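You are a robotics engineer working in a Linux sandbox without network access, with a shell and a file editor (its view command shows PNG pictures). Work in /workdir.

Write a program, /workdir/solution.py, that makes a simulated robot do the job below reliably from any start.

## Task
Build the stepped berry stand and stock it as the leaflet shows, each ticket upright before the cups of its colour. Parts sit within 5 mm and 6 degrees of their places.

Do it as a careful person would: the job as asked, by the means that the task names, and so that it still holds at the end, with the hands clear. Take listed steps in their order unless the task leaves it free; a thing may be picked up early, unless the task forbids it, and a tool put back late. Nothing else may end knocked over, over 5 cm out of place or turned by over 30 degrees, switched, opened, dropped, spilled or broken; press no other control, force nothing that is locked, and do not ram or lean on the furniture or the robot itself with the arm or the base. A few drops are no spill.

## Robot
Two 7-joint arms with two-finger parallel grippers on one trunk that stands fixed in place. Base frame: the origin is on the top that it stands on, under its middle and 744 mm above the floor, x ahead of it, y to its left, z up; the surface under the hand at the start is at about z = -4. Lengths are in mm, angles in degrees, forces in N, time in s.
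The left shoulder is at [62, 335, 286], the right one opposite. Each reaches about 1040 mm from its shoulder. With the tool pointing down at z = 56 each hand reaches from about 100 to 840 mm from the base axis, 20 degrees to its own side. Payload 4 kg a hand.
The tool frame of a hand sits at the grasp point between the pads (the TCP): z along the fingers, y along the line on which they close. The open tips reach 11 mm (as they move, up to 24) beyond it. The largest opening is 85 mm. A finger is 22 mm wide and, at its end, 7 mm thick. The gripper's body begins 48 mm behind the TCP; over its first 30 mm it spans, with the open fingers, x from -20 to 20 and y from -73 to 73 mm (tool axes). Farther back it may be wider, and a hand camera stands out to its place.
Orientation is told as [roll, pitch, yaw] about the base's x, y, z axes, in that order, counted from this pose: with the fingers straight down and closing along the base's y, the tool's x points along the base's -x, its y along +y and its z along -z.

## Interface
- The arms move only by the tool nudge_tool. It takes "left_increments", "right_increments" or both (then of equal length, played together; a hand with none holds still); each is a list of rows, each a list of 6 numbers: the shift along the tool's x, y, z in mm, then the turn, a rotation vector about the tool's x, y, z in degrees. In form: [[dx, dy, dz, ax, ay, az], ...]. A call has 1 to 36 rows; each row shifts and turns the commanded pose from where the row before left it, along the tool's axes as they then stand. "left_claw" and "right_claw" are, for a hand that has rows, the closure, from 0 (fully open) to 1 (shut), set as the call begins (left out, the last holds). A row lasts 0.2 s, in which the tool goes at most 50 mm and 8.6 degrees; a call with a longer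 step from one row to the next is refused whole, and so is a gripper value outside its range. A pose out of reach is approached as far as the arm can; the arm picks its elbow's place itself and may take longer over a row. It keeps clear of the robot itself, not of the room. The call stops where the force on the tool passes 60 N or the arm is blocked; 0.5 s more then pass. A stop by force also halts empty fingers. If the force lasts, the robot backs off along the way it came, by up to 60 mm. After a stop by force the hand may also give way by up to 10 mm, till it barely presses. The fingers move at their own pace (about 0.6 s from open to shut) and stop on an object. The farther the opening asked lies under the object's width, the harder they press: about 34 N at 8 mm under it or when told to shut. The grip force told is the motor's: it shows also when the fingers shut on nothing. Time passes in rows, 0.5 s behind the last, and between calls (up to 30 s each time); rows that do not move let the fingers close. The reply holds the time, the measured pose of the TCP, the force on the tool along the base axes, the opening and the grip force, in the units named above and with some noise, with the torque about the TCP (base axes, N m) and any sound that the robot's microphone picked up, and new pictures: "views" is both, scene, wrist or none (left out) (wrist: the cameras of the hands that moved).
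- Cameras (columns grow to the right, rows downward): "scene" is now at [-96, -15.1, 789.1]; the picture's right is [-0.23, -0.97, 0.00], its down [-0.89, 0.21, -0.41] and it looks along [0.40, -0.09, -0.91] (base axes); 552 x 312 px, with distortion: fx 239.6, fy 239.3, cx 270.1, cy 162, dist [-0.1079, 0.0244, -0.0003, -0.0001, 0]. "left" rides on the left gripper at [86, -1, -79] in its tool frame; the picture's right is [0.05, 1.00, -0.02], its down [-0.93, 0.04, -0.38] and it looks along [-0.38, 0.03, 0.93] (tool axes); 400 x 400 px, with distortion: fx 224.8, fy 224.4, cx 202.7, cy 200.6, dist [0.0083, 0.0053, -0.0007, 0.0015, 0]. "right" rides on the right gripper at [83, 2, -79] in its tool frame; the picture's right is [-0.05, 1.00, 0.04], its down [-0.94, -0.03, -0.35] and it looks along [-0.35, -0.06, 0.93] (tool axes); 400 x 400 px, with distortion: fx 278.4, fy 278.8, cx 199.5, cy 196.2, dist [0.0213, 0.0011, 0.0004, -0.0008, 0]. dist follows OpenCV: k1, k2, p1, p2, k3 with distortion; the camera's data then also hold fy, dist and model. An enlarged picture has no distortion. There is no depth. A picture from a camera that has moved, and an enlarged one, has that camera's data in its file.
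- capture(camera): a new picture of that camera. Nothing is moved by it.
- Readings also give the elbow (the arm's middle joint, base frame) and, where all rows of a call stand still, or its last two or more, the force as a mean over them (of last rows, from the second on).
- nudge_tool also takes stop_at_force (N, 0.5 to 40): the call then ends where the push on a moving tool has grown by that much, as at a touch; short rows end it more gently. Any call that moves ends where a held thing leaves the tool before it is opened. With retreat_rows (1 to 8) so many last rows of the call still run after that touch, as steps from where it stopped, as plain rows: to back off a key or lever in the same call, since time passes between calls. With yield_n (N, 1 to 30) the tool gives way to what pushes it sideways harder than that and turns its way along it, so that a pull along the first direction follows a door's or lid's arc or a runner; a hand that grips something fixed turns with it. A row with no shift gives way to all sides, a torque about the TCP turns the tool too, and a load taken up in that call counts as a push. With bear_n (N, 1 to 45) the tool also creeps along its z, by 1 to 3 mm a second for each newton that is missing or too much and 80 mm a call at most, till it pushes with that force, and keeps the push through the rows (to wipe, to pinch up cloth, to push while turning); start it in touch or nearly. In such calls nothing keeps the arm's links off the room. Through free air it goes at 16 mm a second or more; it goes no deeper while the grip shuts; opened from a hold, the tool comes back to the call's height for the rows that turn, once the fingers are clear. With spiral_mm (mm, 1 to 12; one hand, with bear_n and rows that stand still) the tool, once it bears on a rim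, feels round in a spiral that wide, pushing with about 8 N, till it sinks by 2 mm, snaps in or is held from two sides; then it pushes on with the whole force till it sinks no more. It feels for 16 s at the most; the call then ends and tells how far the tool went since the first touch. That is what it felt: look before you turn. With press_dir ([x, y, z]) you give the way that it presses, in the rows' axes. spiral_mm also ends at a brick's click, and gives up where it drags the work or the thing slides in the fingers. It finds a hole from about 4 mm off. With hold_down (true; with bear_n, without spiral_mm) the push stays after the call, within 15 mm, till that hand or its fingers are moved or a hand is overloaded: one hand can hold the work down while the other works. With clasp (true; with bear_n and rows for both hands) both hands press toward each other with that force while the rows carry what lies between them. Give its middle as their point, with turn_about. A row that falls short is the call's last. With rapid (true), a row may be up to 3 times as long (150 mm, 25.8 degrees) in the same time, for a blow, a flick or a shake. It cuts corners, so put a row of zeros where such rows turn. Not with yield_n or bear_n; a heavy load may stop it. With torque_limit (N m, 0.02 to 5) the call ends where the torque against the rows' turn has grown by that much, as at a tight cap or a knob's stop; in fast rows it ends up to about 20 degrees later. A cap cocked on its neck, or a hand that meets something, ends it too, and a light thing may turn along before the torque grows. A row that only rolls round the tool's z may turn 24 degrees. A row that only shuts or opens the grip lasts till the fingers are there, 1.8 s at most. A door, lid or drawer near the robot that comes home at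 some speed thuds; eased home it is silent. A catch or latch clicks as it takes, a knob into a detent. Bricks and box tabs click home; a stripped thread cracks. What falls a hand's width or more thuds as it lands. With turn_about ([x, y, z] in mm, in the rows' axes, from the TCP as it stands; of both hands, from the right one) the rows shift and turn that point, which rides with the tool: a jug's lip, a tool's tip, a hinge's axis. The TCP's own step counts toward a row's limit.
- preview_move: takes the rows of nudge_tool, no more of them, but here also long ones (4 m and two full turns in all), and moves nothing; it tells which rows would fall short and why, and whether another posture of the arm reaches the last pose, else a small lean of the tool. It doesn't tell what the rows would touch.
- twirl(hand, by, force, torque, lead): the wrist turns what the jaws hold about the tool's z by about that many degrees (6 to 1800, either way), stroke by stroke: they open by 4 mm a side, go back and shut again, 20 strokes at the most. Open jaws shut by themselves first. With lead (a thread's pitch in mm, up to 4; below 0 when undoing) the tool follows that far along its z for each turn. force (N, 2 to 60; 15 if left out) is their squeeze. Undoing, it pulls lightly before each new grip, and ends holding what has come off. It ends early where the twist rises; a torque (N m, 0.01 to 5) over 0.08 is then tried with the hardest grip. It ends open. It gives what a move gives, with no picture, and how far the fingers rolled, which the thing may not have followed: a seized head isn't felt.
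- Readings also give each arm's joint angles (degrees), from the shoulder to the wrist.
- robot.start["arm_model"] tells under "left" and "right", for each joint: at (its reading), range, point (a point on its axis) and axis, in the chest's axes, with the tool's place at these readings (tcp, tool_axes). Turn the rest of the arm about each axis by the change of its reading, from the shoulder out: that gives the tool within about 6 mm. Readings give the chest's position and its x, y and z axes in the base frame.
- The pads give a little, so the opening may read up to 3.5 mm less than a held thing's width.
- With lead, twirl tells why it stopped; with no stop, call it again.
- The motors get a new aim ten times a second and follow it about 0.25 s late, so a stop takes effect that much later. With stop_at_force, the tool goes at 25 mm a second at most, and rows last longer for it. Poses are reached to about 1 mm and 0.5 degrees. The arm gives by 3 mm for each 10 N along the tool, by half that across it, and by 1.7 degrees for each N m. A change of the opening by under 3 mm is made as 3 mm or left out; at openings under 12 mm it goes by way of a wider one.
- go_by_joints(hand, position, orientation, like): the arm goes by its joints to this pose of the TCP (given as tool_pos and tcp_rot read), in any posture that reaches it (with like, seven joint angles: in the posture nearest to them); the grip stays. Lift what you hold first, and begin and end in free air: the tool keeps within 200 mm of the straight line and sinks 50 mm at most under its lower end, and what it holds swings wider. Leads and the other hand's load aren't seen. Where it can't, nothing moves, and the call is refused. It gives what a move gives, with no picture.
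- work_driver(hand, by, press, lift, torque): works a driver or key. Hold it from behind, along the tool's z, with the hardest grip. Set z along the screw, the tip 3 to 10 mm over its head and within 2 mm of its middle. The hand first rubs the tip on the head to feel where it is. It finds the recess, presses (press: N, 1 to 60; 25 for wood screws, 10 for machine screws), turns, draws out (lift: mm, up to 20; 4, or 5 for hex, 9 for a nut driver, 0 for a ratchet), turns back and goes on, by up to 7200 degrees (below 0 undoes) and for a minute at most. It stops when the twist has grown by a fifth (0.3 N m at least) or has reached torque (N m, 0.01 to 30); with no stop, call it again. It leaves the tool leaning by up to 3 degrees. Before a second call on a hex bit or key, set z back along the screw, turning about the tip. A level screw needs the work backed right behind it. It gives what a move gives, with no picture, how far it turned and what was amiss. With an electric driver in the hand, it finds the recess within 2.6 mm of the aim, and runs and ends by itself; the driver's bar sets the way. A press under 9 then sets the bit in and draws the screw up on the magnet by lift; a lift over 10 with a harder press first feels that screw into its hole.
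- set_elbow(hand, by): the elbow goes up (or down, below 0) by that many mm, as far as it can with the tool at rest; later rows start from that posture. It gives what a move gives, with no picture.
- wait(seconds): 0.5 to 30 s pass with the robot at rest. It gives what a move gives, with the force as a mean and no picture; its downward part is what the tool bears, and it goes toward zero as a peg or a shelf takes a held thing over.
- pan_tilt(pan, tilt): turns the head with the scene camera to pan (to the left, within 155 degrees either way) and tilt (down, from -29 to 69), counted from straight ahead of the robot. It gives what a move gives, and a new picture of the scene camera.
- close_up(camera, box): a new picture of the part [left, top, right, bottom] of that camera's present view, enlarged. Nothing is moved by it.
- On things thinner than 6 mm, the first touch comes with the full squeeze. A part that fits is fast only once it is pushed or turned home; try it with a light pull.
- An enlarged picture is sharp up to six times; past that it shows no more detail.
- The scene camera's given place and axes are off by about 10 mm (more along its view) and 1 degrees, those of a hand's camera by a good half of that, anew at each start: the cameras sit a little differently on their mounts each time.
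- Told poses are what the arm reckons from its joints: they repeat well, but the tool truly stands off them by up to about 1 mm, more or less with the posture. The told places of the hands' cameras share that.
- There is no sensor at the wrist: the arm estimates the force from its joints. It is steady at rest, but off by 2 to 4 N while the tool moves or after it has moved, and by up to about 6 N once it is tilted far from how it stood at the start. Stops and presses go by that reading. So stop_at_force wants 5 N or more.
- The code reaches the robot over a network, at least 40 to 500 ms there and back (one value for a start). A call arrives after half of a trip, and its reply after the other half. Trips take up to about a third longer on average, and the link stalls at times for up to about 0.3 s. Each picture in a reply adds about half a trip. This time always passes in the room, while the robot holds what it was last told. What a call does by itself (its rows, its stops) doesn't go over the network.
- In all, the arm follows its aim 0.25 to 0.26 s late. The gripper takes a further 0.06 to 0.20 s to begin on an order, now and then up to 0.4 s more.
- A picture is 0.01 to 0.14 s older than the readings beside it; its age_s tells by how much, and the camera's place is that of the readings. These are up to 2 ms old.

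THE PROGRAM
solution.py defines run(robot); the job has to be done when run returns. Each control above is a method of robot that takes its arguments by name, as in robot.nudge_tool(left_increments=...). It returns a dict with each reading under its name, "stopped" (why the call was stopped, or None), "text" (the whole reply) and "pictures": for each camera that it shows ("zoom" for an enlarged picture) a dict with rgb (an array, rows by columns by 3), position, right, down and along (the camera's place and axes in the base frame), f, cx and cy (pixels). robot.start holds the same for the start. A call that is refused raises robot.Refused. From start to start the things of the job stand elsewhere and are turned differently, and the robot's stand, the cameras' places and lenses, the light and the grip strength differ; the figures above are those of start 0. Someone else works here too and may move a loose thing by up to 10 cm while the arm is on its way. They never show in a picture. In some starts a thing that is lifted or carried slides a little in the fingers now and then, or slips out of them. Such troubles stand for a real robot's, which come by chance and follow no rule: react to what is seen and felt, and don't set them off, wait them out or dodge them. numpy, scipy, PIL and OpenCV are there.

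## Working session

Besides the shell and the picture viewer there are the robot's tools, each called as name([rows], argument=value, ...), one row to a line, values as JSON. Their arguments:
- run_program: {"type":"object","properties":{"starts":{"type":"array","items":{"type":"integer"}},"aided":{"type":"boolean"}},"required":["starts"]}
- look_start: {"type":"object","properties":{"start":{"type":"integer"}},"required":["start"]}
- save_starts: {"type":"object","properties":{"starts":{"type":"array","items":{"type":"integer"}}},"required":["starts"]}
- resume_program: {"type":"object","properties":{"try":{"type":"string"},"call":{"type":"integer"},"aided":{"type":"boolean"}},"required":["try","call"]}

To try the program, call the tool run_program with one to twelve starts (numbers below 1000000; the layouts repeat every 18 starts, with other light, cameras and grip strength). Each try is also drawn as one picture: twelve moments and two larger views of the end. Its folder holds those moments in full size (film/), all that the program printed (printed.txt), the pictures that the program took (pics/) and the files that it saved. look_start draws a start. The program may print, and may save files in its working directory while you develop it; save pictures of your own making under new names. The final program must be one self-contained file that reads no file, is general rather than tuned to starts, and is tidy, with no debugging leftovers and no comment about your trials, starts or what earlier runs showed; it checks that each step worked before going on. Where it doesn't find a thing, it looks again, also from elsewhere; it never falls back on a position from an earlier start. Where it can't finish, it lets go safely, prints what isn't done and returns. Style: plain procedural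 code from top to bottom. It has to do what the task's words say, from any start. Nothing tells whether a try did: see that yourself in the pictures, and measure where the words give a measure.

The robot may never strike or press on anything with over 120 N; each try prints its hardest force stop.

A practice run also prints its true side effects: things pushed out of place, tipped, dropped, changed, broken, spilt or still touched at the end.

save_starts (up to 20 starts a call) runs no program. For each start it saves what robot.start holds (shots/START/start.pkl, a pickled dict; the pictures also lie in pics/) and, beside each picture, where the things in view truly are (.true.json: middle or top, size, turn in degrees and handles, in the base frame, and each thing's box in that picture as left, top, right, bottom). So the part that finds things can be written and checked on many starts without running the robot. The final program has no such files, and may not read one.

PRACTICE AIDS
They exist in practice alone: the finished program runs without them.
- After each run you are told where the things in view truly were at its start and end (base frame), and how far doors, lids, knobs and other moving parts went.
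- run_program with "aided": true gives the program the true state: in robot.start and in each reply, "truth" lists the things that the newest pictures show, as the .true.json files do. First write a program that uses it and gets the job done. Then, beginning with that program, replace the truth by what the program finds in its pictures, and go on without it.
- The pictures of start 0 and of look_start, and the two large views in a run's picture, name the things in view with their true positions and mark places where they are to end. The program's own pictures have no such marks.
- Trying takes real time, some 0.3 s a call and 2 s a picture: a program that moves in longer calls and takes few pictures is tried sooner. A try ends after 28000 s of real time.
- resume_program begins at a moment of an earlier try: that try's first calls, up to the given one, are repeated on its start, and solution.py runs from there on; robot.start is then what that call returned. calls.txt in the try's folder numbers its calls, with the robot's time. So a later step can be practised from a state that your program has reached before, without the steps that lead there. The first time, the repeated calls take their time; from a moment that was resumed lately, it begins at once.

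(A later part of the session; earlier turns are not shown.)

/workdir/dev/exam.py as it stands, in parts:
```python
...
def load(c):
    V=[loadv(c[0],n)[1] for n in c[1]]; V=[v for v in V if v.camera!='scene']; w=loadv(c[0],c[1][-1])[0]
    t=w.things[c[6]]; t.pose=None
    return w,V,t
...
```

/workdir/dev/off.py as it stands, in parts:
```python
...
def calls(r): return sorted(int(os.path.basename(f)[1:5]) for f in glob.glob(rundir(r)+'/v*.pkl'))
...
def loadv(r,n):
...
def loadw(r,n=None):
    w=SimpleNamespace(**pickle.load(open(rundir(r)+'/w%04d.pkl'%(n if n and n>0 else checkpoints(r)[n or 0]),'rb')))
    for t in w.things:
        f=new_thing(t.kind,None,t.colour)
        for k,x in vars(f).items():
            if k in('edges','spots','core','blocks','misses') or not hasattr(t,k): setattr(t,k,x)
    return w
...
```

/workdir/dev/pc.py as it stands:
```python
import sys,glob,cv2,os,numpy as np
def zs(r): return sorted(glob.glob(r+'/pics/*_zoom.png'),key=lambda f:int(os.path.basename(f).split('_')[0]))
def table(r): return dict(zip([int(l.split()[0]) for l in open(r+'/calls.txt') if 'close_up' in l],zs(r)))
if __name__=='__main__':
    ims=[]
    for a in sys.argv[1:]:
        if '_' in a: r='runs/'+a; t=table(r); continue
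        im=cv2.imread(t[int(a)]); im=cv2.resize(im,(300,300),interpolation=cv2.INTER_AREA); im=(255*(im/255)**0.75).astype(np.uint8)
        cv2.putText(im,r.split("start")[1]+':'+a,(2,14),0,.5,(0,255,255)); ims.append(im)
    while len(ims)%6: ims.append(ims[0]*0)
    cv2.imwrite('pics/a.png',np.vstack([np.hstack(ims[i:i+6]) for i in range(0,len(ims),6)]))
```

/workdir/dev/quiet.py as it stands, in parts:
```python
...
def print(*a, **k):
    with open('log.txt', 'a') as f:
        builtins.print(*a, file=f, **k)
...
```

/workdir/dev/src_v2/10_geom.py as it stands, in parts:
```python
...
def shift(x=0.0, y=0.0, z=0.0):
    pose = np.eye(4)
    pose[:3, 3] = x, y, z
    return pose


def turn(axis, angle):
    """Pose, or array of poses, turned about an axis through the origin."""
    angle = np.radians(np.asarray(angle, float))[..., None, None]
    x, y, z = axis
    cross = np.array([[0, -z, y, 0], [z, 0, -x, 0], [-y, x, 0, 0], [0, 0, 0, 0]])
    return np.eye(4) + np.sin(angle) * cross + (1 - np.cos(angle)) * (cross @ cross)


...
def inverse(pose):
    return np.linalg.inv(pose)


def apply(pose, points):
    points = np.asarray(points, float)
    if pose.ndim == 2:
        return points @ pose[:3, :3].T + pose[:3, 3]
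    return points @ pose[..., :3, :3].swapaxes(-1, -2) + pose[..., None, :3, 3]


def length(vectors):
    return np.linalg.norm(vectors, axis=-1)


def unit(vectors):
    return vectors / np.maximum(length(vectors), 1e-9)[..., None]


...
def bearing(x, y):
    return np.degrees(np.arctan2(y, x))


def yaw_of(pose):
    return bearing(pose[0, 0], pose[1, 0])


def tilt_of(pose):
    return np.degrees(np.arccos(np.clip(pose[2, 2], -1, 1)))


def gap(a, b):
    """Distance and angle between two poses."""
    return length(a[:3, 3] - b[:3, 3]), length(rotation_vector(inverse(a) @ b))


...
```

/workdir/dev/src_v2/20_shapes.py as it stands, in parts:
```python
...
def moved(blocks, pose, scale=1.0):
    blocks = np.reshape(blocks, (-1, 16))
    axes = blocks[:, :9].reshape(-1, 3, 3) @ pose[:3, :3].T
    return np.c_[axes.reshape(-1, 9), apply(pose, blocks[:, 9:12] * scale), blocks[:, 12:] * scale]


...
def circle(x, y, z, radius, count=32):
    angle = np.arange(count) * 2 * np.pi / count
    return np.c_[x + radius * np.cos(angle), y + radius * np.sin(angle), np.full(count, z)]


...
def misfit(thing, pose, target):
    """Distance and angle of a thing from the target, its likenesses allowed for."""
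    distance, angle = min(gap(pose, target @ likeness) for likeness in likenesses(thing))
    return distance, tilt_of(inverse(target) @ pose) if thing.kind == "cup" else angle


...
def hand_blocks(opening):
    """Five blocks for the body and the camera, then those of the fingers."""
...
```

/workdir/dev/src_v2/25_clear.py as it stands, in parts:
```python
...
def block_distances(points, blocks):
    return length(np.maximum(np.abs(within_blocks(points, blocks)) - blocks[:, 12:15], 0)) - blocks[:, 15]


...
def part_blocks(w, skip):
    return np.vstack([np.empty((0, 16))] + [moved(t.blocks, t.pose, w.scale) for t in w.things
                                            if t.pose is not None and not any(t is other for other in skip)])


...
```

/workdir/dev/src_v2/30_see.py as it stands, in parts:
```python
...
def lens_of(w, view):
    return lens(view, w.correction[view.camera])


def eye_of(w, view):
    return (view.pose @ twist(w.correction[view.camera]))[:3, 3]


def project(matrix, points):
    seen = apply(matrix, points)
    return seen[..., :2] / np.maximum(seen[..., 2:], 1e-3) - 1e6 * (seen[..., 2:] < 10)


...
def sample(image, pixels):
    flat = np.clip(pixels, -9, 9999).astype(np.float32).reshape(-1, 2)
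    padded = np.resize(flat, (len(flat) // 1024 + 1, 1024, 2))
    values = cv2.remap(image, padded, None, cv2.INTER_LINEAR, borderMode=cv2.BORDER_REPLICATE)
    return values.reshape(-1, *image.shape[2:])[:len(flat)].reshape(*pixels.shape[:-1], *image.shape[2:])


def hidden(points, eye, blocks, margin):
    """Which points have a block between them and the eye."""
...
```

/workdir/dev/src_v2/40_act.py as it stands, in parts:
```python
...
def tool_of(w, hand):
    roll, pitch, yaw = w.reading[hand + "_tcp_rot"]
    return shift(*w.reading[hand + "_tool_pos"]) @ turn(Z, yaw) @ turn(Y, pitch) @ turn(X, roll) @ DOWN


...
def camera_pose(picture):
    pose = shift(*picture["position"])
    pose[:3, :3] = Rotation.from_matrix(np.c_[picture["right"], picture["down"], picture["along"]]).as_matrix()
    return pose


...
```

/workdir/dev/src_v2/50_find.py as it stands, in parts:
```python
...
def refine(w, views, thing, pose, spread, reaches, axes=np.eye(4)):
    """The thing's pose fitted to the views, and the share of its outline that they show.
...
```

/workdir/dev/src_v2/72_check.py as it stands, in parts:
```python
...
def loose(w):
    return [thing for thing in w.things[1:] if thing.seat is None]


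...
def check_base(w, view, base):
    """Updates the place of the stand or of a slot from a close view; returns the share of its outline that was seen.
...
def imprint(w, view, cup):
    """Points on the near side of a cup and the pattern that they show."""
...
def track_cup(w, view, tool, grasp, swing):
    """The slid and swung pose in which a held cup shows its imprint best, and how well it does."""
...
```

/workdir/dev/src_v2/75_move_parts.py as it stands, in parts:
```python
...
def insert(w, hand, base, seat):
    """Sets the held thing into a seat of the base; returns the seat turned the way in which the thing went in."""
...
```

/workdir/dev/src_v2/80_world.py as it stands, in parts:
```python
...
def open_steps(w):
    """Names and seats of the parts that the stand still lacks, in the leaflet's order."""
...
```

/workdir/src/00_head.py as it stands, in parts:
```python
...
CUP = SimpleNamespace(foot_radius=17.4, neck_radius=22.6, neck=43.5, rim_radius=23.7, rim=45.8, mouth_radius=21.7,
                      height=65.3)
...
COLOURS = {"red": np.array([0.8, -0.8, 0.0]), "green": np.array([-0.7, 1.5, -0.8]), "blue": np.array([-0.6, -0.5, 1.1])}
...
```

View /workdir/pics/a.png

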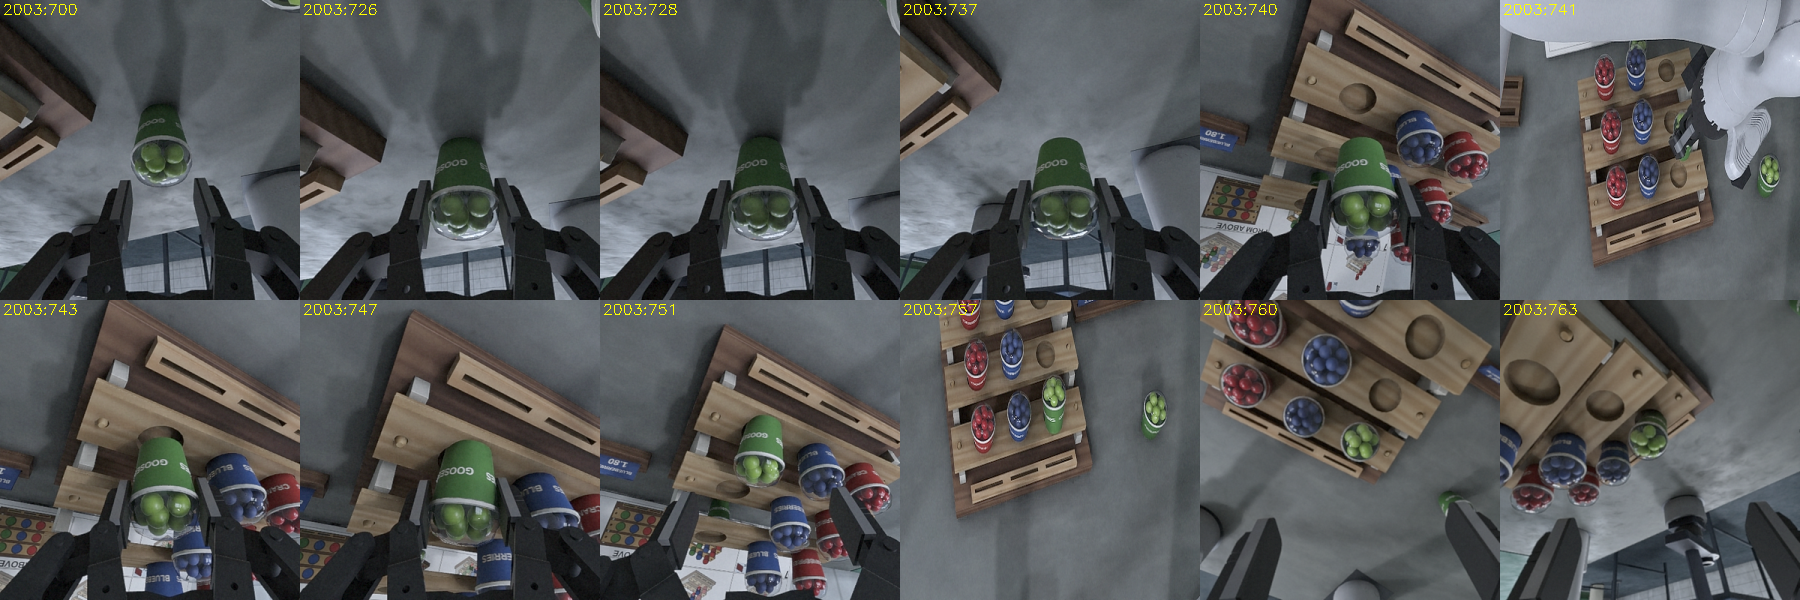

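```bash
cd /workdir && python3 - <<'E'
import sys; sys.path.insert(0,'dev')
from pc import *
t=table('runs/067_start2003'); ims=[]
for n in (737,740,743,747):
    im=cv2.imread(t[n])[150:350,135:295]; im=cv2.resize(im,None,fx=2.8,fy=2.8,interpolation=cv2.INTER_CUBIC); ims.append((255*(im/255)**.7).astype(np.uint8))
cv2.imwrite('pics/a.png',np.hstack(ims))
E
sed -n 737,751p runs/067_start2003/calls.txt | tr '\n' ';'
```

```text
737 1026.2 s close_up;738 1032.2 s go_by_joints;739 1033.3 s wait;740 1033.4 s close_up;741 1033.7 s close_up;742 1036.3 s nudge_tool;743 1036.4 s close_up;744 1037.8 s nudge_tool;745 1038.8 s nudge_tool;746 1040.6 s nudge_tool;747 1040.7 s close_up;748 1042.3 s nudge_tool;749 1044.3 s nudge_tool;750 1045.9 s nudge_tool;751 1046.0 s close_up;
```

View /workdir/pics/a.png

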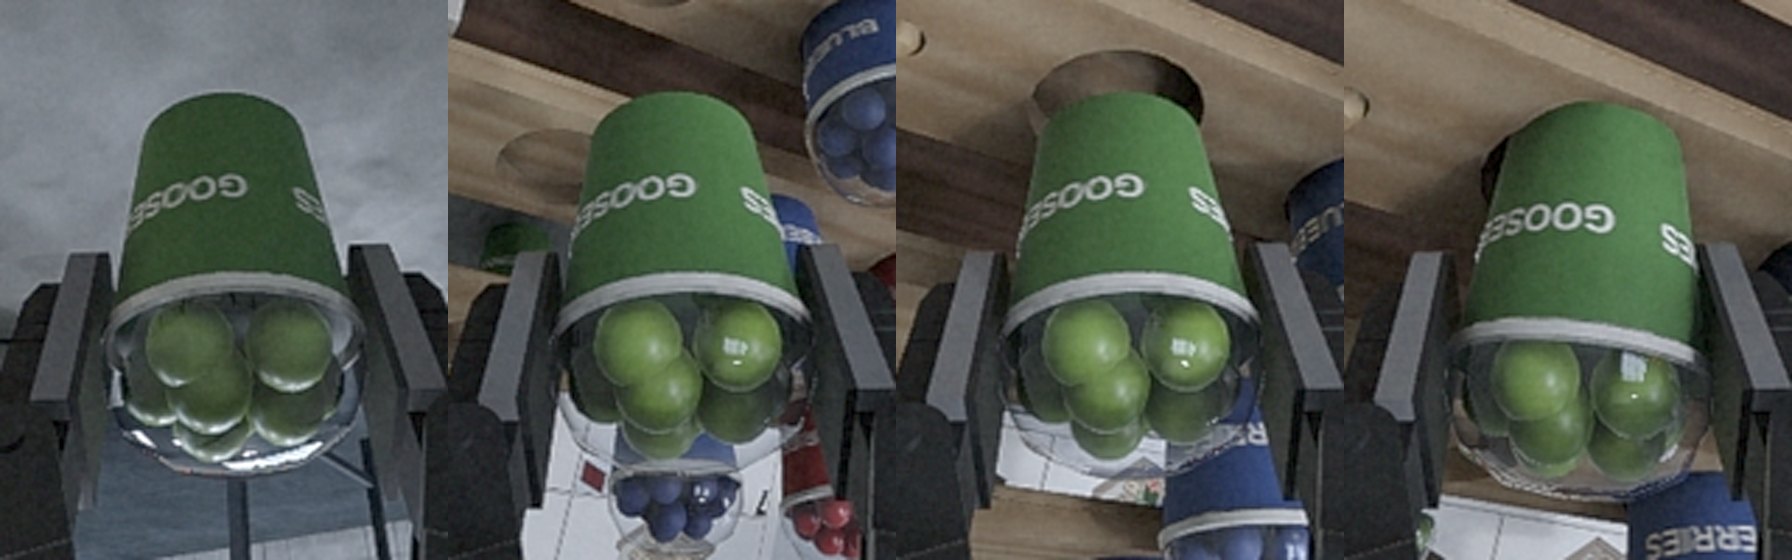

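```bash
cd /workdir && cat > /tmp/rp.py <<'E'
import sys,json; sys.path.insert(0,'/workdir/dev')
from off import *
import pc
def cleanview(w,r,n,hand):
    f=pc.table('/workdir/runs/'+r)[n]; p=json.load(open(f[:-4]+'.json')); rgb=cv2.imread(f)[...,::-1]
    pose=camera_pose(p); tool=pose@inverse(w.mount[hand])
    robot=moved(hand_blocks(43),tool); robot=robot[block_distances(pose[:3,3],robot)>25]
    return SimpleNamespace(camera=hand,pose=pose,focal=p['f'],middle=np.r_[p['cx'],p['cy']],image=(rgb*w.balance[hand]).astype(np.float32),maps={},robot=robot,tool=tool)
E
cat > /tmp/a.py <<'E'
import sys; sys.path.insert(0,'/tmp')
from rp import *
r='067_start2003'; print(open(pc.table('/workdir/runs/'+r)[726][:-4]+'.json').read()[:500])
w=loadw('068_start2003',637); h='left'
v=cleanview(w,r,726,h); c=min([t for t in w.things if t.kind=='cup' and t.pose is not None],key=lambda t:length((t.pose-v.tool)[:2,3]))
for _ in range(2): c.pose,s=refine(w,[v],c,c.pose,[1.5,1.5,.3,.1,.1,1],[4,3,2,2]); print(c.pose[:3,3],s)
print('y',apply(inverse(v.tool)@c.pose,CUP.rim*w.scale*Z))
c.pose = shift(*-v.tool[:3, 1] * apply(inverse(v.tool) @ c.pose, CUP.rim*w.scale*Z)[1]) @ c.pose
g=SimpleNamespace(hold=inverse(v.tool)@c.pose,imprint=imprint(w,v,c))
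seat=open_steps(w)[0][1]
for n in (728,737,740,743,747):
    v=cleanview(w,r,n,h); p,m=track_cup(w,v,v.tool,g,0); c.pose=v.tool@g.hold
    F=turn(Z,bearing(*v.tool[:2,0]))
    if n>737: check_base(w,v,w.plinth)
    print(n,round(m,2),'track',(p-c.pose)[:3,3]@F[:3,:3],round(misfit(c,p,c.pose)[1],1),'rigid-seat',(c.pose-w.plinth.pose@seat)[:3,3]@F[:3,:3],round(tilt_of(c.pose),1),w.plinth.pose[:2,3],yaw_of(w.plinth.pose).round(2))
E
python3 /tmp/a.py
```

```text
{"position": [343.1, -254.7, 87.0], "right": [-0.3545, -0.9349, 0.0163], "down": [-0.5983, 0.2402, 0.7644], "along": [-0.7186, 0.2612, -0.6445], "f": 267.9, "cx": 206.9, "cy": 196.7, "age_s": 0.039}
[ 239.75 -220.83   -0.58] 0.8352941176470589
[ 239.66 -220.81   -0.63] 0.8352941176470589
y [-0.43 -0.01  7.11]
728 0.97 track [-0.  0.  0.] 0.0 rigid-seat [ -33.83 -140.    -38.83] 0.0 [352.93 -21.12] -77.58
737 0.96 track [0. 0. 0.] 0.0 rigid-seat [ -33.51 -141.04   32.61] 0.0 [352.93 -21.12] -77.58
  stand [-0.27  0.26 -0.58  0.24] 0.78
740 0.44 track [-1.13 -0.    0.51] 1.5 rigid-seat [ 1.6  -0.86 74.95] 0.3 [353.34 -20.66] -77.25
  stand [-0.17  0.47 -0.84  0.16] 0.74
743 0.35 track [-1.13 -0.    0.5 ] 1.5 rigid-seat [ 0.33 -0.36 17.26] 0.7 [353.56 -20.71] -77.32
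  stand [-0.15  0.32 -0.22  0.16] 0.58
747 0.23 track [2.98 0.01 6.35] 4.0 rigid-seat [ 2.71  0.58 -0.77] 4.6 [353.42 -20.76] -77.32
```

```bash
cd /workdir && cat > /tmp/a.py <<'E'
import sys; sys.path.insert(0,'/tmp')
from rp import *
out=[]
def lite(w): return SimpleNamespace(correction=w.correction,scale=w.scale,table=w.table,things=[],room={})
def pack(v): v.image=v.image.clip(0,255).astype(np.uint8); v.maps={}; return v
for d in [d for k in('043','056','057','058','060','062','068') for d in sorted(glob.glob('/workdir/runs/%s*'%k))]:
    r=os.path.basename(d); prev=None; cur=None
    if r.endswith('start1'): continue
    for n in calls(r):
        w,v=loadv(r,n)
        if v.camera=='scene': continue
        h=v.camera; t=w.held[h]; v.tool=tool_of(w,h); v.n=n
        if t and t.kind=='cup':
            g=w.grasp[h]
            if prev and not prev[0].held[h] and prev[1].camera==h:
                cur=None
                if tilt_of(g.origin)<3 and gap(prev[1].tool@g.hold,g.origin)[0]<1: cur=SimpleNamespace(r=r,w=lite(w),colour=t.colour,pose=g.origin,hold=g.hold,first=pack(prev[1]),views=[]); out.append(cur)
            if cur: v.blocks=part_blocks(w,[t]); v.near=length(t.pose[:2,3]-w.plinth.pose[:2,3])<125; v.z=t.pose[2,3]; v.force=w.reading[h+'_grip_force']; cur.views.append(pack(v))
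        else: cur=None
        prev=w,v
r='067_start2003'; w=loadw('068_start2003',637); h='left'; v=cleanview(w,r,726,h); pose=shift(239.66,-220.81,-.63)
cur=SimpleNamespace(r=r,w=lite(w),colour='green',pose=pose,hold=inverse(v.tool)@pose,first=pack(v),views=[]); out.append(cur)
for n in (728,737,740,743):
    v=cleanview(w,r,n,h); v.n=n; v.blocks=part_blocks(w,loose(w)); v.near=n>737; v.z=99; v.force=3; cur.views.append(pack(v))
pickle.dump(out,open('/tmp/cups.pkl','wb')); print(len(out),sum(len(c.views) for c in out),sum(v.near for c in out for v in c.views))
import collections; print(collections.Counter(round(np.degrees(np.arcsin(c.hold[0,2]))/8)*8 for c in out))
E
time python3 /tmp/a.py; free -g | head -2
```

```text
513 1776 540
Counter({0: 177, -24: 153, 24: 53, -8: 50, -16: 49, 16: 16, 8: 5, -40: 5, -32: 3, 40: 2})
               total        used        free      shared  buff/cache   available
Mem:               3           0           2           0           1           3
real	0m27.648s
user	0m24.145s
sys	0m2.516s
```

```bash
cd /workdir && cat > /tmp/tk.py <<'E'
import sys; sys.path.insert(0,'/tmp')
from rp import *
from multiprocessing import Pool
D=pickle.load(open('/tmp/cups.pkl','rb'))
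def tex(view,o):
    logs=np.log(view.image.astype(np.float32)+12)
    logs=logs-o.get('chroma',0)*logs.mean(-1,keepdims=True)
    return np.tanh((cv2.GaussianBlur(logs,(0,0),o.get('s1',1.5))-cv2.GaussianBlur(logs,(0,0),o.get('s2',5)))/o.get('sat',.08))
def imp(w,view,pose,o):
    hs=np.r_[np.arange(o.get('low',4),46,o.get('step',3)),np.arange(46,62)]
    radii=np.interp(hs,[0,CUP.rim,55,62],[CUP.foot_radius,CUP.neck_radius,16,0])
    if o.get('rim'): radii=np.where((hs>43)&(hs<46.5),CUP.rim_radius,radii)
    pts=np.vstack([circle(0,0,z,r,int(2.5*r)) for z,r in zip(hs,radii)])*w.scale
    eye=apply(inverse(pose),eye_of(w,view))
    pts=pts[(unit(pts-np.minimum(pts[:,2:]+2,35)*Z)*unit(eye-pts)).sum(1)>o.get('graze',.2)]
    wt=np.repeat(np.where(pts[:,2]>o.get('cutz',47.5)*w.scale,o.get('dome',1),1),3)
    return pts,sample(tex(view,o),project(lens_of(w,view)@pose,pts)).ravel(),wt.astype(np.float32)
def trk(w,view,hold,im,o):
    tool=view.tool; pose=tool@hold; pts,pat,wt=im
    if o.get('mask'): wt=wt*np.repeat(~hidden(apply(pose,pts),eye_of(w,view),view.blocks,2),3)
    pivot=shift(*apply(pose,CUP.rim*w.scale*Z))@turn(Z,bearing(*tool[:2,1])-90)
    image,slide=tex(view,o),np.zeros(3)
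    coarse=np.arange(-6,7,2),np.arange(-6,7,1.5),np.arange(-12,13,3)
    for ranges in (coarse,3*[np.arange(-1.5,1.6,.5)]):
        slides=slide+np.stack(np.meshgrid(*ranges),-1).reshape(-1,3)
        poses=turn(Y,slides[:,2]); poses[:,0,3],poses[:,2,3]=slides[:,0],-slides[:,1]
        poses=pivot@poses@inverse(pivot)@pose
        seen=sample(image,project(lens_of(w,view)@poses,pts))
        match=unit(seen.reshape(len(seen),-1)*wt)@unit(pat*wt)
        best=np.argmax(match-np.abs(slides)@o.get('pen',[.02,.005,.005])); slide=slides[best]
    return poses[best],match[best]
def one(a):
    i,o=a; c=D[i]; im=imp(c.w,c.first,c.pose,o); out=[]; rng=np.random.default_rng(i)
    for k,v in enumerate(c.views):
        if not (v.near and k in(2,3,4)): continue
        row=[i,k]
        for off in (0,1):
            rim=shift(*apply(c.hold,CUP.rim*c.w.scale*Z))
            hold=rim@turn(Y,off*rng.uniform(-5,5))@inverse(rim)@c.hold@shift(z=off*rng.uniform(0,4))
            p,m=trk(c.w,v,hold,im,o); F=turn(Z,bearing(*v.tool[:2,0]))
            d=(p-v.tool@c.hold)[:3,3]@F[:3,:3]; row+=[d[0],d[2],m]
        out.append(row)
    return out
def bench(o):
    with Pool(2) as p: R=np.array(sum(p.map(one,[(i,o) for i,c in enumerate(D) if len(c.views) in(4,5) and c.views[3].near]),[]))
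    s=''
    for sel in (R[:,1]<4,R[:,1]==4):
        r=R[sel]; s+=' || n%d x %s off %s m %s'%(len(r),np.percentile(abs(r[:,2]),[50,90,98,100]).round(1),np.percentile(abs(r[:,5]),[50,90,98,100]).round(1),np.percentile(r[:,4],[0,2,50]).round(2))
    print(o,'\n   ',s,flush=True); return R
E
cat > /tmp/a.py <<'E'
import sys; sys.path.insert(0,'/tmp')
from tk import *
for o in ({},dict(dome=.3),dict(dome=.3,mask=1),dict(dome=.3,mask=1,low=1,step=1.5,rim=1),dict(dome=.3,mask=1,low=1,step=1.5,rim=1,sat=.2),dict(dome=.3,mask=1,low=1,step=1.5,rim=1,chroma=.7)): bench(o)
E
OMP_NUM_THREADS=1 timeout 570 python3 /tmp/a.py
```

```text
{} 
     || n350 x [0.4 1.3 2.5 5. ] off [0.8 2.2 3.2 4.9] m [0.35 0.43 0.69] || n174 x [0.9 3.  4.3 5.8] off [ 1.3  3.4  4.7 11.9] m [0.19 0.44 0.66]
{'dome': 0.3} 
     || n350 x [0.8 1.6 3.  5.4] off [0.9 2.2 3.6 8.7] m [0.34 0.51 0.77] || n174 x [1.2 3.7 4.6 8.8] off [1.3 3.7 5.1 9.1] m [0.41 0.48 0.73]
{'dome': 0.3, 'mask': 1} 
     || n350 x [0.8 1.6 3.  5.4] off [0.9 2.2 3.6 8.7] m [0.34 0.51 0.77] || n174 x [0.8 1.7 3.9 9.9] off [ 1.   2.3  3.8 12. ] m [0.   0.51 0.81]
{'dome': 0.3, 'mask': 1, 'low': 1, 'step': 1.5, 'rim': 1} 
     || n350 x [0.4 1.3 3.  5.8] off [0.8 2.1 3.7 5.8] m [0.38 0.52 0.79] || n174 x [0.4 1.6 3.3 8.9] off [0.8 1.8 3.3 5.6] m [0.   0.56 0.84]
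{'dome': 0.3, 'mask': 1, 'low': 1, 'step': 1.5, 'rim': 1, 'sat': 0.2} 
     || n350 x [0.4 1.3 2.9 5.8] off [0.7 2.  3.4 5.8] m [0.4  0.53 0.83] || n174 x [0.4 1.6 3.2 9.5] off [0.8 2.  3.2 6.1] m [0.   0.56 0.87]
{'dome': 0.3, 'mask': 1, 'low': 1, 'step': 1.5, 'rim': 1, 'chroma': 0.7} 
     || n350 x [0.  1.2 2.7 5.4] off [0.5 1.7 3.1 5.4] m [0.48 0.57 0.84] || n174 x [0.4 1.3 3.1 9.5] off [ 0.9  2.   4.2 11.7] m [0.   0.58 0.86]
```

```bash
cd /workdir && python3 - <<'E'
s=open('/tmp/tk.py').read()
s=s.replace("    return np.tanh((cv2","    if o.get('tint'): logs=logs+o['tint']*(logs@COLOURS[o['colour']].astype(np.float32))[...,None]*[1,0,0]; logs=logs.astype(np.float32)*np.float32([1,o.get('rest',0),o.get('rest',0)])\n    return np.tanh((cv2")
s=s.replace("for ranges in (coarse,3*[np.arange(-1.5,1.6,.5)]):","for ranges in [coarse]+o.get('fine',[3*[np.arange(-1.5,1.6,.5)]]):")
s=s.replace("i,o=a; c=D[i];","i,o=a; c=D[i]; o=dict(o,colour=c.colour);")
s=s.replace("    for k,v in enumerate(c.views):","    v=c.views[1]; ref=inverse(v.tool)@trk(c.w,v,c.hold,im,o)[0]\n    for k,v in enumerate(c.views):")
s=s.replace("d=(p-v.tool@c.hold)","d=(p-v.tool@ref)")
s=s.replace("print(o,","print({k:v for k,v in o.items() if k not in B or k!='fine' and B[k]!=v},R[-1,2:].round(1),")
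s+="\nF=[[np.arange(-2,3,1),np.arange(-3,3.1,.5),np.arange(-5,5.1,1)],[np.arange(-.5,.6,.5),np.arange(-.75,.8,.25),np.arange(-1.5,1.6,.5)]]\nB=dict(dome=.3,mask=1,low=1,step=1.5,rim=1,chroma=.7,fine=F)\n"
open('/tmp/tk.py','w').write(s)
E
cat > /tmp/a.py <<'E'
import sys; sys.path.insert(0,'/tmp')
from tk import *
for o in ({},dict(fine=F),B,dict(B,dome=1),dict(B,dome=1,low=-2),dict(B,dome=1,chroma=1),dict(B,dome=1,chroma=1,tint=4,sat=.3,low=-2)): bench(o)
E
OMP_NUM_THREADS=1 timeout 575 python3 /tmp/a.py
```

```text
{} [-1.1  0.5  0.4 -2.9  1.   0.4] 
     || n350 x [0.4 1.2 1.8 3.7] off [0.6 1.9 3.1 4.3] m [0.35 0.43 0.69] || n174 x [0.8 2.6 3.8 5.4] off [ 1.2  3.1  4.  11.5] m [0.19 0.44 0.66]
{} [-2.6  1.   0.4 -2.9  1.   0.4] 
     || n350 x [0.4 1.2 2.6 4.6] off [0.7 1.9 3.  4.5] m [0.37 0.44 0.69] || n174 x [0.8 2.9 4.2 6.6] off [ 1.2  3.   4.3 14.6] m [0.2  0.45 0.66]
{} [-0.   0.   0.5  0.1 -0.   0.5] 
     || n350 x [0.  0.8 2.6 4.6] off [0.5 1.6 2.7 4.5] m [0.48 0.57 0.84] || n174 x [ 0.4  1.3  3.5 10.8] off [ 0.8  2.   3.5 10.9] m [0.   0.58 0.86]
{'dome': 1} [-0.4  0.2  0.4 -1.4  0.5  0.4] 
     || n350 x [0.  0.5 2.6 4.6] off [0.4 1.3 2.5 4.5] m [0.44 0.51 0.77] || n174 x [ 0.4  1.2  3.1 14.1] off [ 0.8  1.8  3.1 15. ] m [0.   0.52 0.78]
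{'dome': 1, 'low': -2} [ 0.8  0.   0.4  1.2 -0.3  0.4] 
     || n350 x [0.4 0.9 2.6 4.3] off [0.5 1.3 2.9 4.1] m [0.44 0.49 0.77] || n174 x [ 0.4  1.1  3.  14.1] off [ 0.7  1.7  3.1 15. ] m [0.   0.52 0.78]
{'dome': 1, 'chroma': 1} [-0.   0.   0.7 -0.3 -0.   0.7] 
     || n350 x [0.  0.5 3.4 6.9] off [0.4 1.2 4.6 7.7] m [0.26 0.43 0.8 ] || n174 x [ 0.4  1.2  2.3 13.8] off [ 1.   2.1  4.7 10.9] m [0.   0.39 0.77]
{'dome': 1, 'low': -2, 'chroma': 1, 'tint': 4, 'sat': 0.3} [-0.   0.   0.8  0.1 -0.   0.8] 
     || n350 x [0.  0.8 2.6 6.9] off [0.3 1.2 4.3 7.7] m [0.38 0.48 0.84] || n174 x [ 0.4  1.1  2.6 13. ] off [ 0.8  2.   6.6 11.7] m [0.   0.46 0.81]
```

```bash
cd /workdir && ls src dev && wc -l src/*.py && cat src/72_check.py
```

```text
dev:
blk.sh
build.sh
c1.py
e1.py
e10.py
e2.py
e3.py
e4.py
e5.py
e6.py
e7.py
e8.py
e9.py
ed.py
ends.py
exam.py
exrun.sh
exshow.py
fall.py
final.sh
final_v1.py
final_v2.py
g.sh
geo.py
geo2.py
h.sh
h1.py
h2.py
h3.py
kin0.py
lg.sh
lint.py
mont.py
off.py
ortho.py
p1.py
pc.py
q1.py
q2.py
q3.py
q4.py
quiet.py
rec.py
rect0.py
s1.py
s2.py
s3.py
s4.py
s5.py
s6.py
src_v2
t0.py
t1.py
t2.py
t3.py
t4.py
t5.py
tries.py
v0.py
v1.py
v2.py
v3.py
v4.py
v5.py
v6.py
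v7.py
wl.sh
wl2.py
wl3.py
x1.py
x2.py
x3.py
x_base.py
x_cup.py
x_cup2.py
x_cup3.py
x_cup4.py
x_cup5.py
x_cup6.py
x_cup7.py
x_cup8.py
x_drag.py
x_drop.py
x_first.py
x_load.py
x_oval.py
x_rel.py
x_res.py
x_shuffle.py
x_tr.py
x_truth.py

src:
00_head.py
10_geom.py
20_shapes.py
25_clear.py
30_see.py
40_act.py
50_find.py
60_survey.py
70_plan.py
72_check.py
75_move_parts.py
78_recover.py
80_world.py
    79 src/00_head.py
   148 src/10_geom.py
   237 src/20_shapes.py
    75 src/25_clear.py
   114 src/30_see.py
   245 src/40_act.py
   292 src/50_find.py
   161 src/60_survey.py
   227 src/70_plan.py
   245 src/72_check.py
   288 src/75_move_parts.py
   100 src/78_recover.py
    95 src/80_world.py
  2306 total
# ---------------------------------------------------------------- checking by sight

def seated(w):
    return [thing for thing in w.things if thing.seat is not None]


def loose(w):
    return [thing for thing in w.things[1:] if thing.seat is None]


def lose(w, thing):
    thing.last_seen, thing.pose, thing.seat = middle_of(w, thing, thing.pose), None, None


def doubt(w, thing):
    """After a failed pick, a thing is looked at anew if it has fallen over or has been missed again and again."""
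    if thing.pose is not None and not any(w.held.values()):
        if tilt_of(thing.pose) > 10 or sum(thing.misses.values()) % 3 == 0:
            lose(w, thing)


def whole_stand(w):
    """The plinth and all that sits on it as one thing."""
    edges, core = [w.plinth.edges], [w.plinth.core]
    for part in seated(w):
        seat = sized(np.eye(4), 1 / w.scale) @ sized(part.seat, w.scale)
        edges.append(moved_edges(part.edges, seat))
        core.append(moved(part.blocks, seat))
    return varied(w.plinth, edges=np.vstack(edges), core=np.vstack(core))


def set_base(w, base, pose, leeway=0.0):
    """Notes a new place of the stand or of a slot; its anchor follows to within the leeway."""
    base.pose = shift(*pose[:2, 3], base.pose[2, 3]) @ turn(Z, yaw_of(pose))
    distance, angle = gap(base.pose, base.anchor)
    base.anchor = between(base.pose, base.anchor, leeway / max(distance, 2 * angle, leeway + 1e-6))
    for thing in seated(w):
        thing.pose = w.plinth.pose @ thing.seat


def overview(w):
    return snap_at(w, "scene", apply(w.plinth.pose, np.vstack([oblong(0, 0, z, 340, 290) for z in (0, 130)])))


def check_base(w, view, base):
    """Updates the place of the stand or of a slot from a close view; returns the share of its outline that was seen.

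    The fit starts from the anchor, so that the errors of poor views do not add up.
    """
    shape = whole_stand(w) if base is w.plinth else base
    pose, support = refine(varied(w, things=loose(w)), [view], shape, base.anchor,
                           [1.2, 1.2, 1.2, 0.15, 0.15, 0.5], [8, 5, 3, 2, 2])
    print("  stand", d6(base.anchor, pose)[[0, 1, 2, 5]], round(support, 2))  # DEV
    if support < 0.25 or gap(pose, base.anchor)[0] > 5:
        return 0.0
    set_base(w, base, pose, 0.7)
    return support


def watch_stand(w, close):
    """Makes sure with the scene camera and a close view that the stand has not been moved."""
    view, stand, world = overview(w), whole_stand(w), varied(w, things=loose(w))
    pose, support = refine(world, [view], stand, stand.pose, [8, 8, 0.1, 0.01, 0.01, 3], [14, 12, 8, 5, 3, 2, 2])
    seen = support > 0.55 and len(visible_edges(world, view, stand, pose)) > 60
    print("  watch", d6(w.plinth.anchor, pose)[[0, 1, 5]], round(support, 2), len(visible_edges(world, view, stand, pose)))  # DEV
    if seen and sum(gap(pose, stand.anchor)) > 2:
        set_base(w, w.plinth, pose)
    if check_base(w, close, w.plinth) < 0.55 and not seen:
        w.stand_lost = True
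        raise Trouble("the stand is not seen where it was")


def check_loose(w, view, thing):
    """Updates the place of a thing that is about to be taken."""
    before = thing.pose
    spin = 0.01 if thing.kind == "cup" and tilt_of(before) < 10 else 2
    pose, support = locate(w, view, thing, [3, 3, 0.3, 0.1, 0.1, spin])
    print("  loose", d6(before, pose)[[0, 1, 2, 5]], round(support, 2))  # DEV
    if support > TRUST[thing.kind]:
        thing.pose = pose
    elif not find_upright(w, view, thing, (before[:3, 3], 130)):
        lose(w, thing)
    if thing.pose is None or gap(before, thing.pose)[0] > 7:
        raise Trouble(f"the {thing.name} is not where it was")


def check_lean(w, thing):
    """Measures how a thing that was put into a wide groove has come to lean."""
    views = close_views(w, middle_of(w, thing, thing.pose), 250, ALL_ROUND)
    if views:
        thing.pose = best_match(w, views, thing, thing.pose @ turn(X, np.arange(-40, 41, 10)), ANYHOW)[0]
        print("  LEAN", tilt_of(thing.pose))  # DEV


def check_neighbours(w, view, thing, point):
    """Updates the places of the other loose things round the point, as far as the view shows them well."""
    for other in loose(w):
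        if other is thing or other.pose is None:
            continue
        spots = apply(sized(other.pose, w.scale), other.spots)
        shown = open_to(w, view, spots) & ~hidden(spots, eye_of(w, view), part_blocks(w, [other]), 0)
        if shown.mean() < 0.8 or length(spots - point).min() > 180:
            continue
        before = other.pose
        pose, trust = best_match(w, [view], other, [before], [4, 4, 0.1, 0.1, 0.1, 2])
        if trust > TRUST[other.kind]:
            other.pose = pose
        elif not find_upright(w, view, other, (before[:3, 3], 130)) and painted(w, [view], other, before) < 0.5:
            lose(w, other)
        if other.pose is None or gap(before, other.pose)[0] > 7:
            raise Trouble(f"the {other.name} has been moved")


def check_seat(w, views, thing):
    """Tells whether a part sits where it belongs; if not, it counts as lost."""
    shown = sum(len(visible_edges(w, view, thing, thing.pose)) for view in views)
    pose, support = refine(w, views, thing, thing.pose, [2, 2, 2, 2, 2, 2], [8, 5, 3, 2, 2])
    if thing.kind == "cup" and support < 0.65:
        tipped = thing.pose @ turn(Z, np.arange(0, 360, 60)) @ shift(z=5) @ turn(X, 14)
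        askew = best_match(w, views, thing, tipped, ANYHOW)
        if askew[1] > support + 0.22:
            pose, support = askew
    distance, angle = misfit(thing, pose, thing.pose)
    print("  seat", thing.name, d6(thing.pose, pose), round(support, 2), shown)  # DEV
    if shown > 11 * len(views) and (support < 0.35 or distance > 4.5 or angle > 5.5):
        lose(w, thing)
    return thing.seat is not None


# ---------------------------------------------------------------- watching what the fingers hold

def texture(view):
    logs = np.log(view.image + 12)
    return np.tanh((cv2.GaussianBlur(logs, (0, 0), 1.5) - cv2.GaussianBlur(logs, (0, 0), 5)) / 0.08)


def imprint(w, view, cup):
    """Points on the near side of a cup and the pattern that they show."""
    heights = np.r_[np.arange(4, 46, 3), np.arange(46, 62)]
    radii = np.interp(heights, [0, CUP.rim, 55, 62], [CUP.foot_radius, CUP.neck_radius, 16, 0])
    points = np.vstack([circle(0, 0, z, radius, int(2.5 * radius)) for z, radius in zip(heights, radii)]) * w.scale
    eye = apply(inverse(cup.pose), eye_of(w, view))
    points = points[(unit(points - np.minimum(points[:, 2:] + 2, 35) * Z) * unit(eye - points)).sum(1) > 0.2]
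    return points, sample(texture(view), project(lens_of(w, view) @ cup.pose, points)).ravel()


def track_cup(w, view, tool, grasp, swing):
    """The slid and swung pose in which a held cup shows its imprint best, and how well it does."""
    pose, (points, pattern) = tool @ grasp.hold, grasp.imprint
    pivot = shift(*apply(pose, CUP.rim * w.scale * Z)) @ turn(Z, bearing(*tool[:2, 1]) - 90)
    image, slide = texture(view), np.zeros(3)
    coarse = np.arange(-6, 7, 2), np.arange(-12, 21, 1.5), swing + np.arange(-18, 19, 3)
    for ranges in (coarse, 3 * [np.arange(-1.5, 1.6, 0.5)]):
        slides = slide + np.stack(np.meshgrid(*ranges), -1).reshape(-1, 3)
        poses = turn(Y, slides[:, 2])
        poses[:, 0, 3], poses[:, 2, 3] = slides[:, 0], -slides[:, 1]
        poses = pivot @ poses @ inverse(pivot) @ pose
        seen = (sample(image, project(lens_of(w, view) @ some, points)) for some in np.array_split(poses, 10))
        match = np.concatenate([unit(some.reshape(len(some), -1)) @ unit(pattern) for some in seen])
        best = np.argmax(match - np.abs(slides) @ [0.02, 0.005, 0.005])
        slide = slides[best]
    return poses[best], match[best]


def ends_in_place(w, view, thing, pose):
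    """Tells whether the edges across a thin part are where the pose puts them; edge-on, they alone betray a slide."""
    edges = visible_edges(w, view, thing, pose)
    edges = edges[np.abs(edges[:, 4]) > 0.9]
    if len(edges) < 2:
        return True
    offset, strength = find_steps(view, *edge_pixels(lens_of(w, view) @ sized(pose, w.scale), edges), edges[:, 12:], 14)
    return strength @ (np.abs(offset) < 3.2) > 0.4 * (strength + 0.01).sum()


def track_board(w, view, tool, grasp, thing):
    """The pose of a held flat part; notes in the grasp when it has slid."""
    axes = shift(*-tool[:3, 3]) @ tool
    steady, support = refine(w, [view], thing, tool @ grasp.hold, [0.4, 0.8, 0.3, 0.3, 0.15, 0.3], [3, 2, 2], axes)
    print("  board", round(support, 2), end="")  # DEV
    if grasp.edge_on:
        grasp.slid |= grasp.false_alarms < 2 and not ends_in_place(w, view, thing, steady)
        print(" SLID" * bool(grasp.slid), end="")  # DEV
        grasp.evidence += support ** 4
        grasp.hold = between(grasp.hold, inverse(tool) @ steady, support ** 4 / grasp.evidence)
        return tool @ grasp.hold
    slid, better = locate(w, view, thing, [3, 0.8, 3, 0.4, 4, 0.4], axes)
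    needed = 0.93 if thing.kind == "ticket" and support > 0.3 else 0.4  # a swung ticket's face looks much the same
    if better < needed or better < support + 0.05 or gap(slid, steady)[0] < 2.5 and support > 0.65:
        return steady
    print(" SLID", round(better, 2), end="")  # DEV
    grasp.hold = inverse(tool) @ slid
    return slid


def feels_load(w, hand):
    return w.reading[hand + "_width"] > 1.5 and grip_force(w, hand) > 0.2


def check_hold(w, hand):
    """Updates how the thing sits in the fingers; returns the view."""
    view, thing, grasp = snap(w, hand), w.held[hand], w.grasp[hand]
    tool, pose = tool_of(w, hand), thing.pose
    if thing.kind == "cup":
        found, match = track_cup(w, view, tool, grasp, 0)
        if match < 0.45:
            swung = [track_cup(w, view, tool, grasp, swing) for swing in (-33, 33)]
            found, match = max([(found, match), *swung], key=lambda pair: pair[1])
        print("  match", round(match, 2), end="")  # DEV
        pose = found if match > 0.33 else pose if feels_load(w, hand) else None
    else:
        pose = track_board(w, view, tool, grasp, thing) if feels_load(w, hand) else None
    if pose is None:
        w.held[hand] = None
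        lose(w, thing)
        lost(w, hand)  # DEV
        set_fingers(w, hand, grasp.release)
        raise Trouble(f"the {thing.name} slipped out")
    print("  held", d6(tool, pose @ inverse(w.hold[hand])), w.reading[hand + "_width"], w.reading[hand + "_grip_force"])  # DEV
    thing.pose, w.hold[hand] = pose, inverse(tool) @ pose
    return view


def measure_slide(w, hand):
    """Shows the scene camera the face of a part that the hand's camera sees edge-on, to measure how it is held."""
    thing, grasp, side = w.held[hand], w.grasp[hand], np.sign(w.arms[hand].shoulder[1])
    back_off(w, hand)
    places = grid([240, 0], [421, 241], 60, [240, 300]) * [1, side, 1]
    facing = [shift(*place) @ turn(Z, bearing(*(w.head[:2, 3] - place[:2])) - 90) @ turn(X, 35) for place in places]
    visit(w, hand, np.array([pose @ turn(Z, spin) @ DOWN for pose in facing for spin in (0, 180)]))
    close, tool = check_hold(w, hand), tool_of(w, hand)
    face, axes = snap_at(w, "scene", apply(thing.pose, thing.edges[:, :3] * 1.5 - 15 * Z)), shift(*-tool[:3, 3]) @ tool
    pose, support = locate(w, face, thing, [8, 0.5, 8, 0.3, 10, 0.3], axes)
    print("  MEASURE", d6(tool, pose @ inverse(w.hold[hand])), round(support, 2), end="")  # DEV
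    if support > 0.5:
        pose = refine(w, [face, close], thing, pose, [3, 0.5, 3, 0.3, 3, 0.3], [6, 4, 3, 2, 2], axes)[0]
        pose = refine(w, [close], thing, pose, [2, 0.8, 0.2, 0.3, 0.1, 0.3], [5, 3, 2, 2], axes)[0]
        print("", d6(tool, pose @ inverse(w.hold[hand])))  # DEV
    if support > 0.5 and max(gap(pose, thing.pose)) > 1:
        thing.pose, grasp.evidence = pose, 0.2
        w.hold[hand] = grasp.hold = inverse(tool) @ pose
    else:
        grasp.false_alarms += 1
    grasp.slid = False
```

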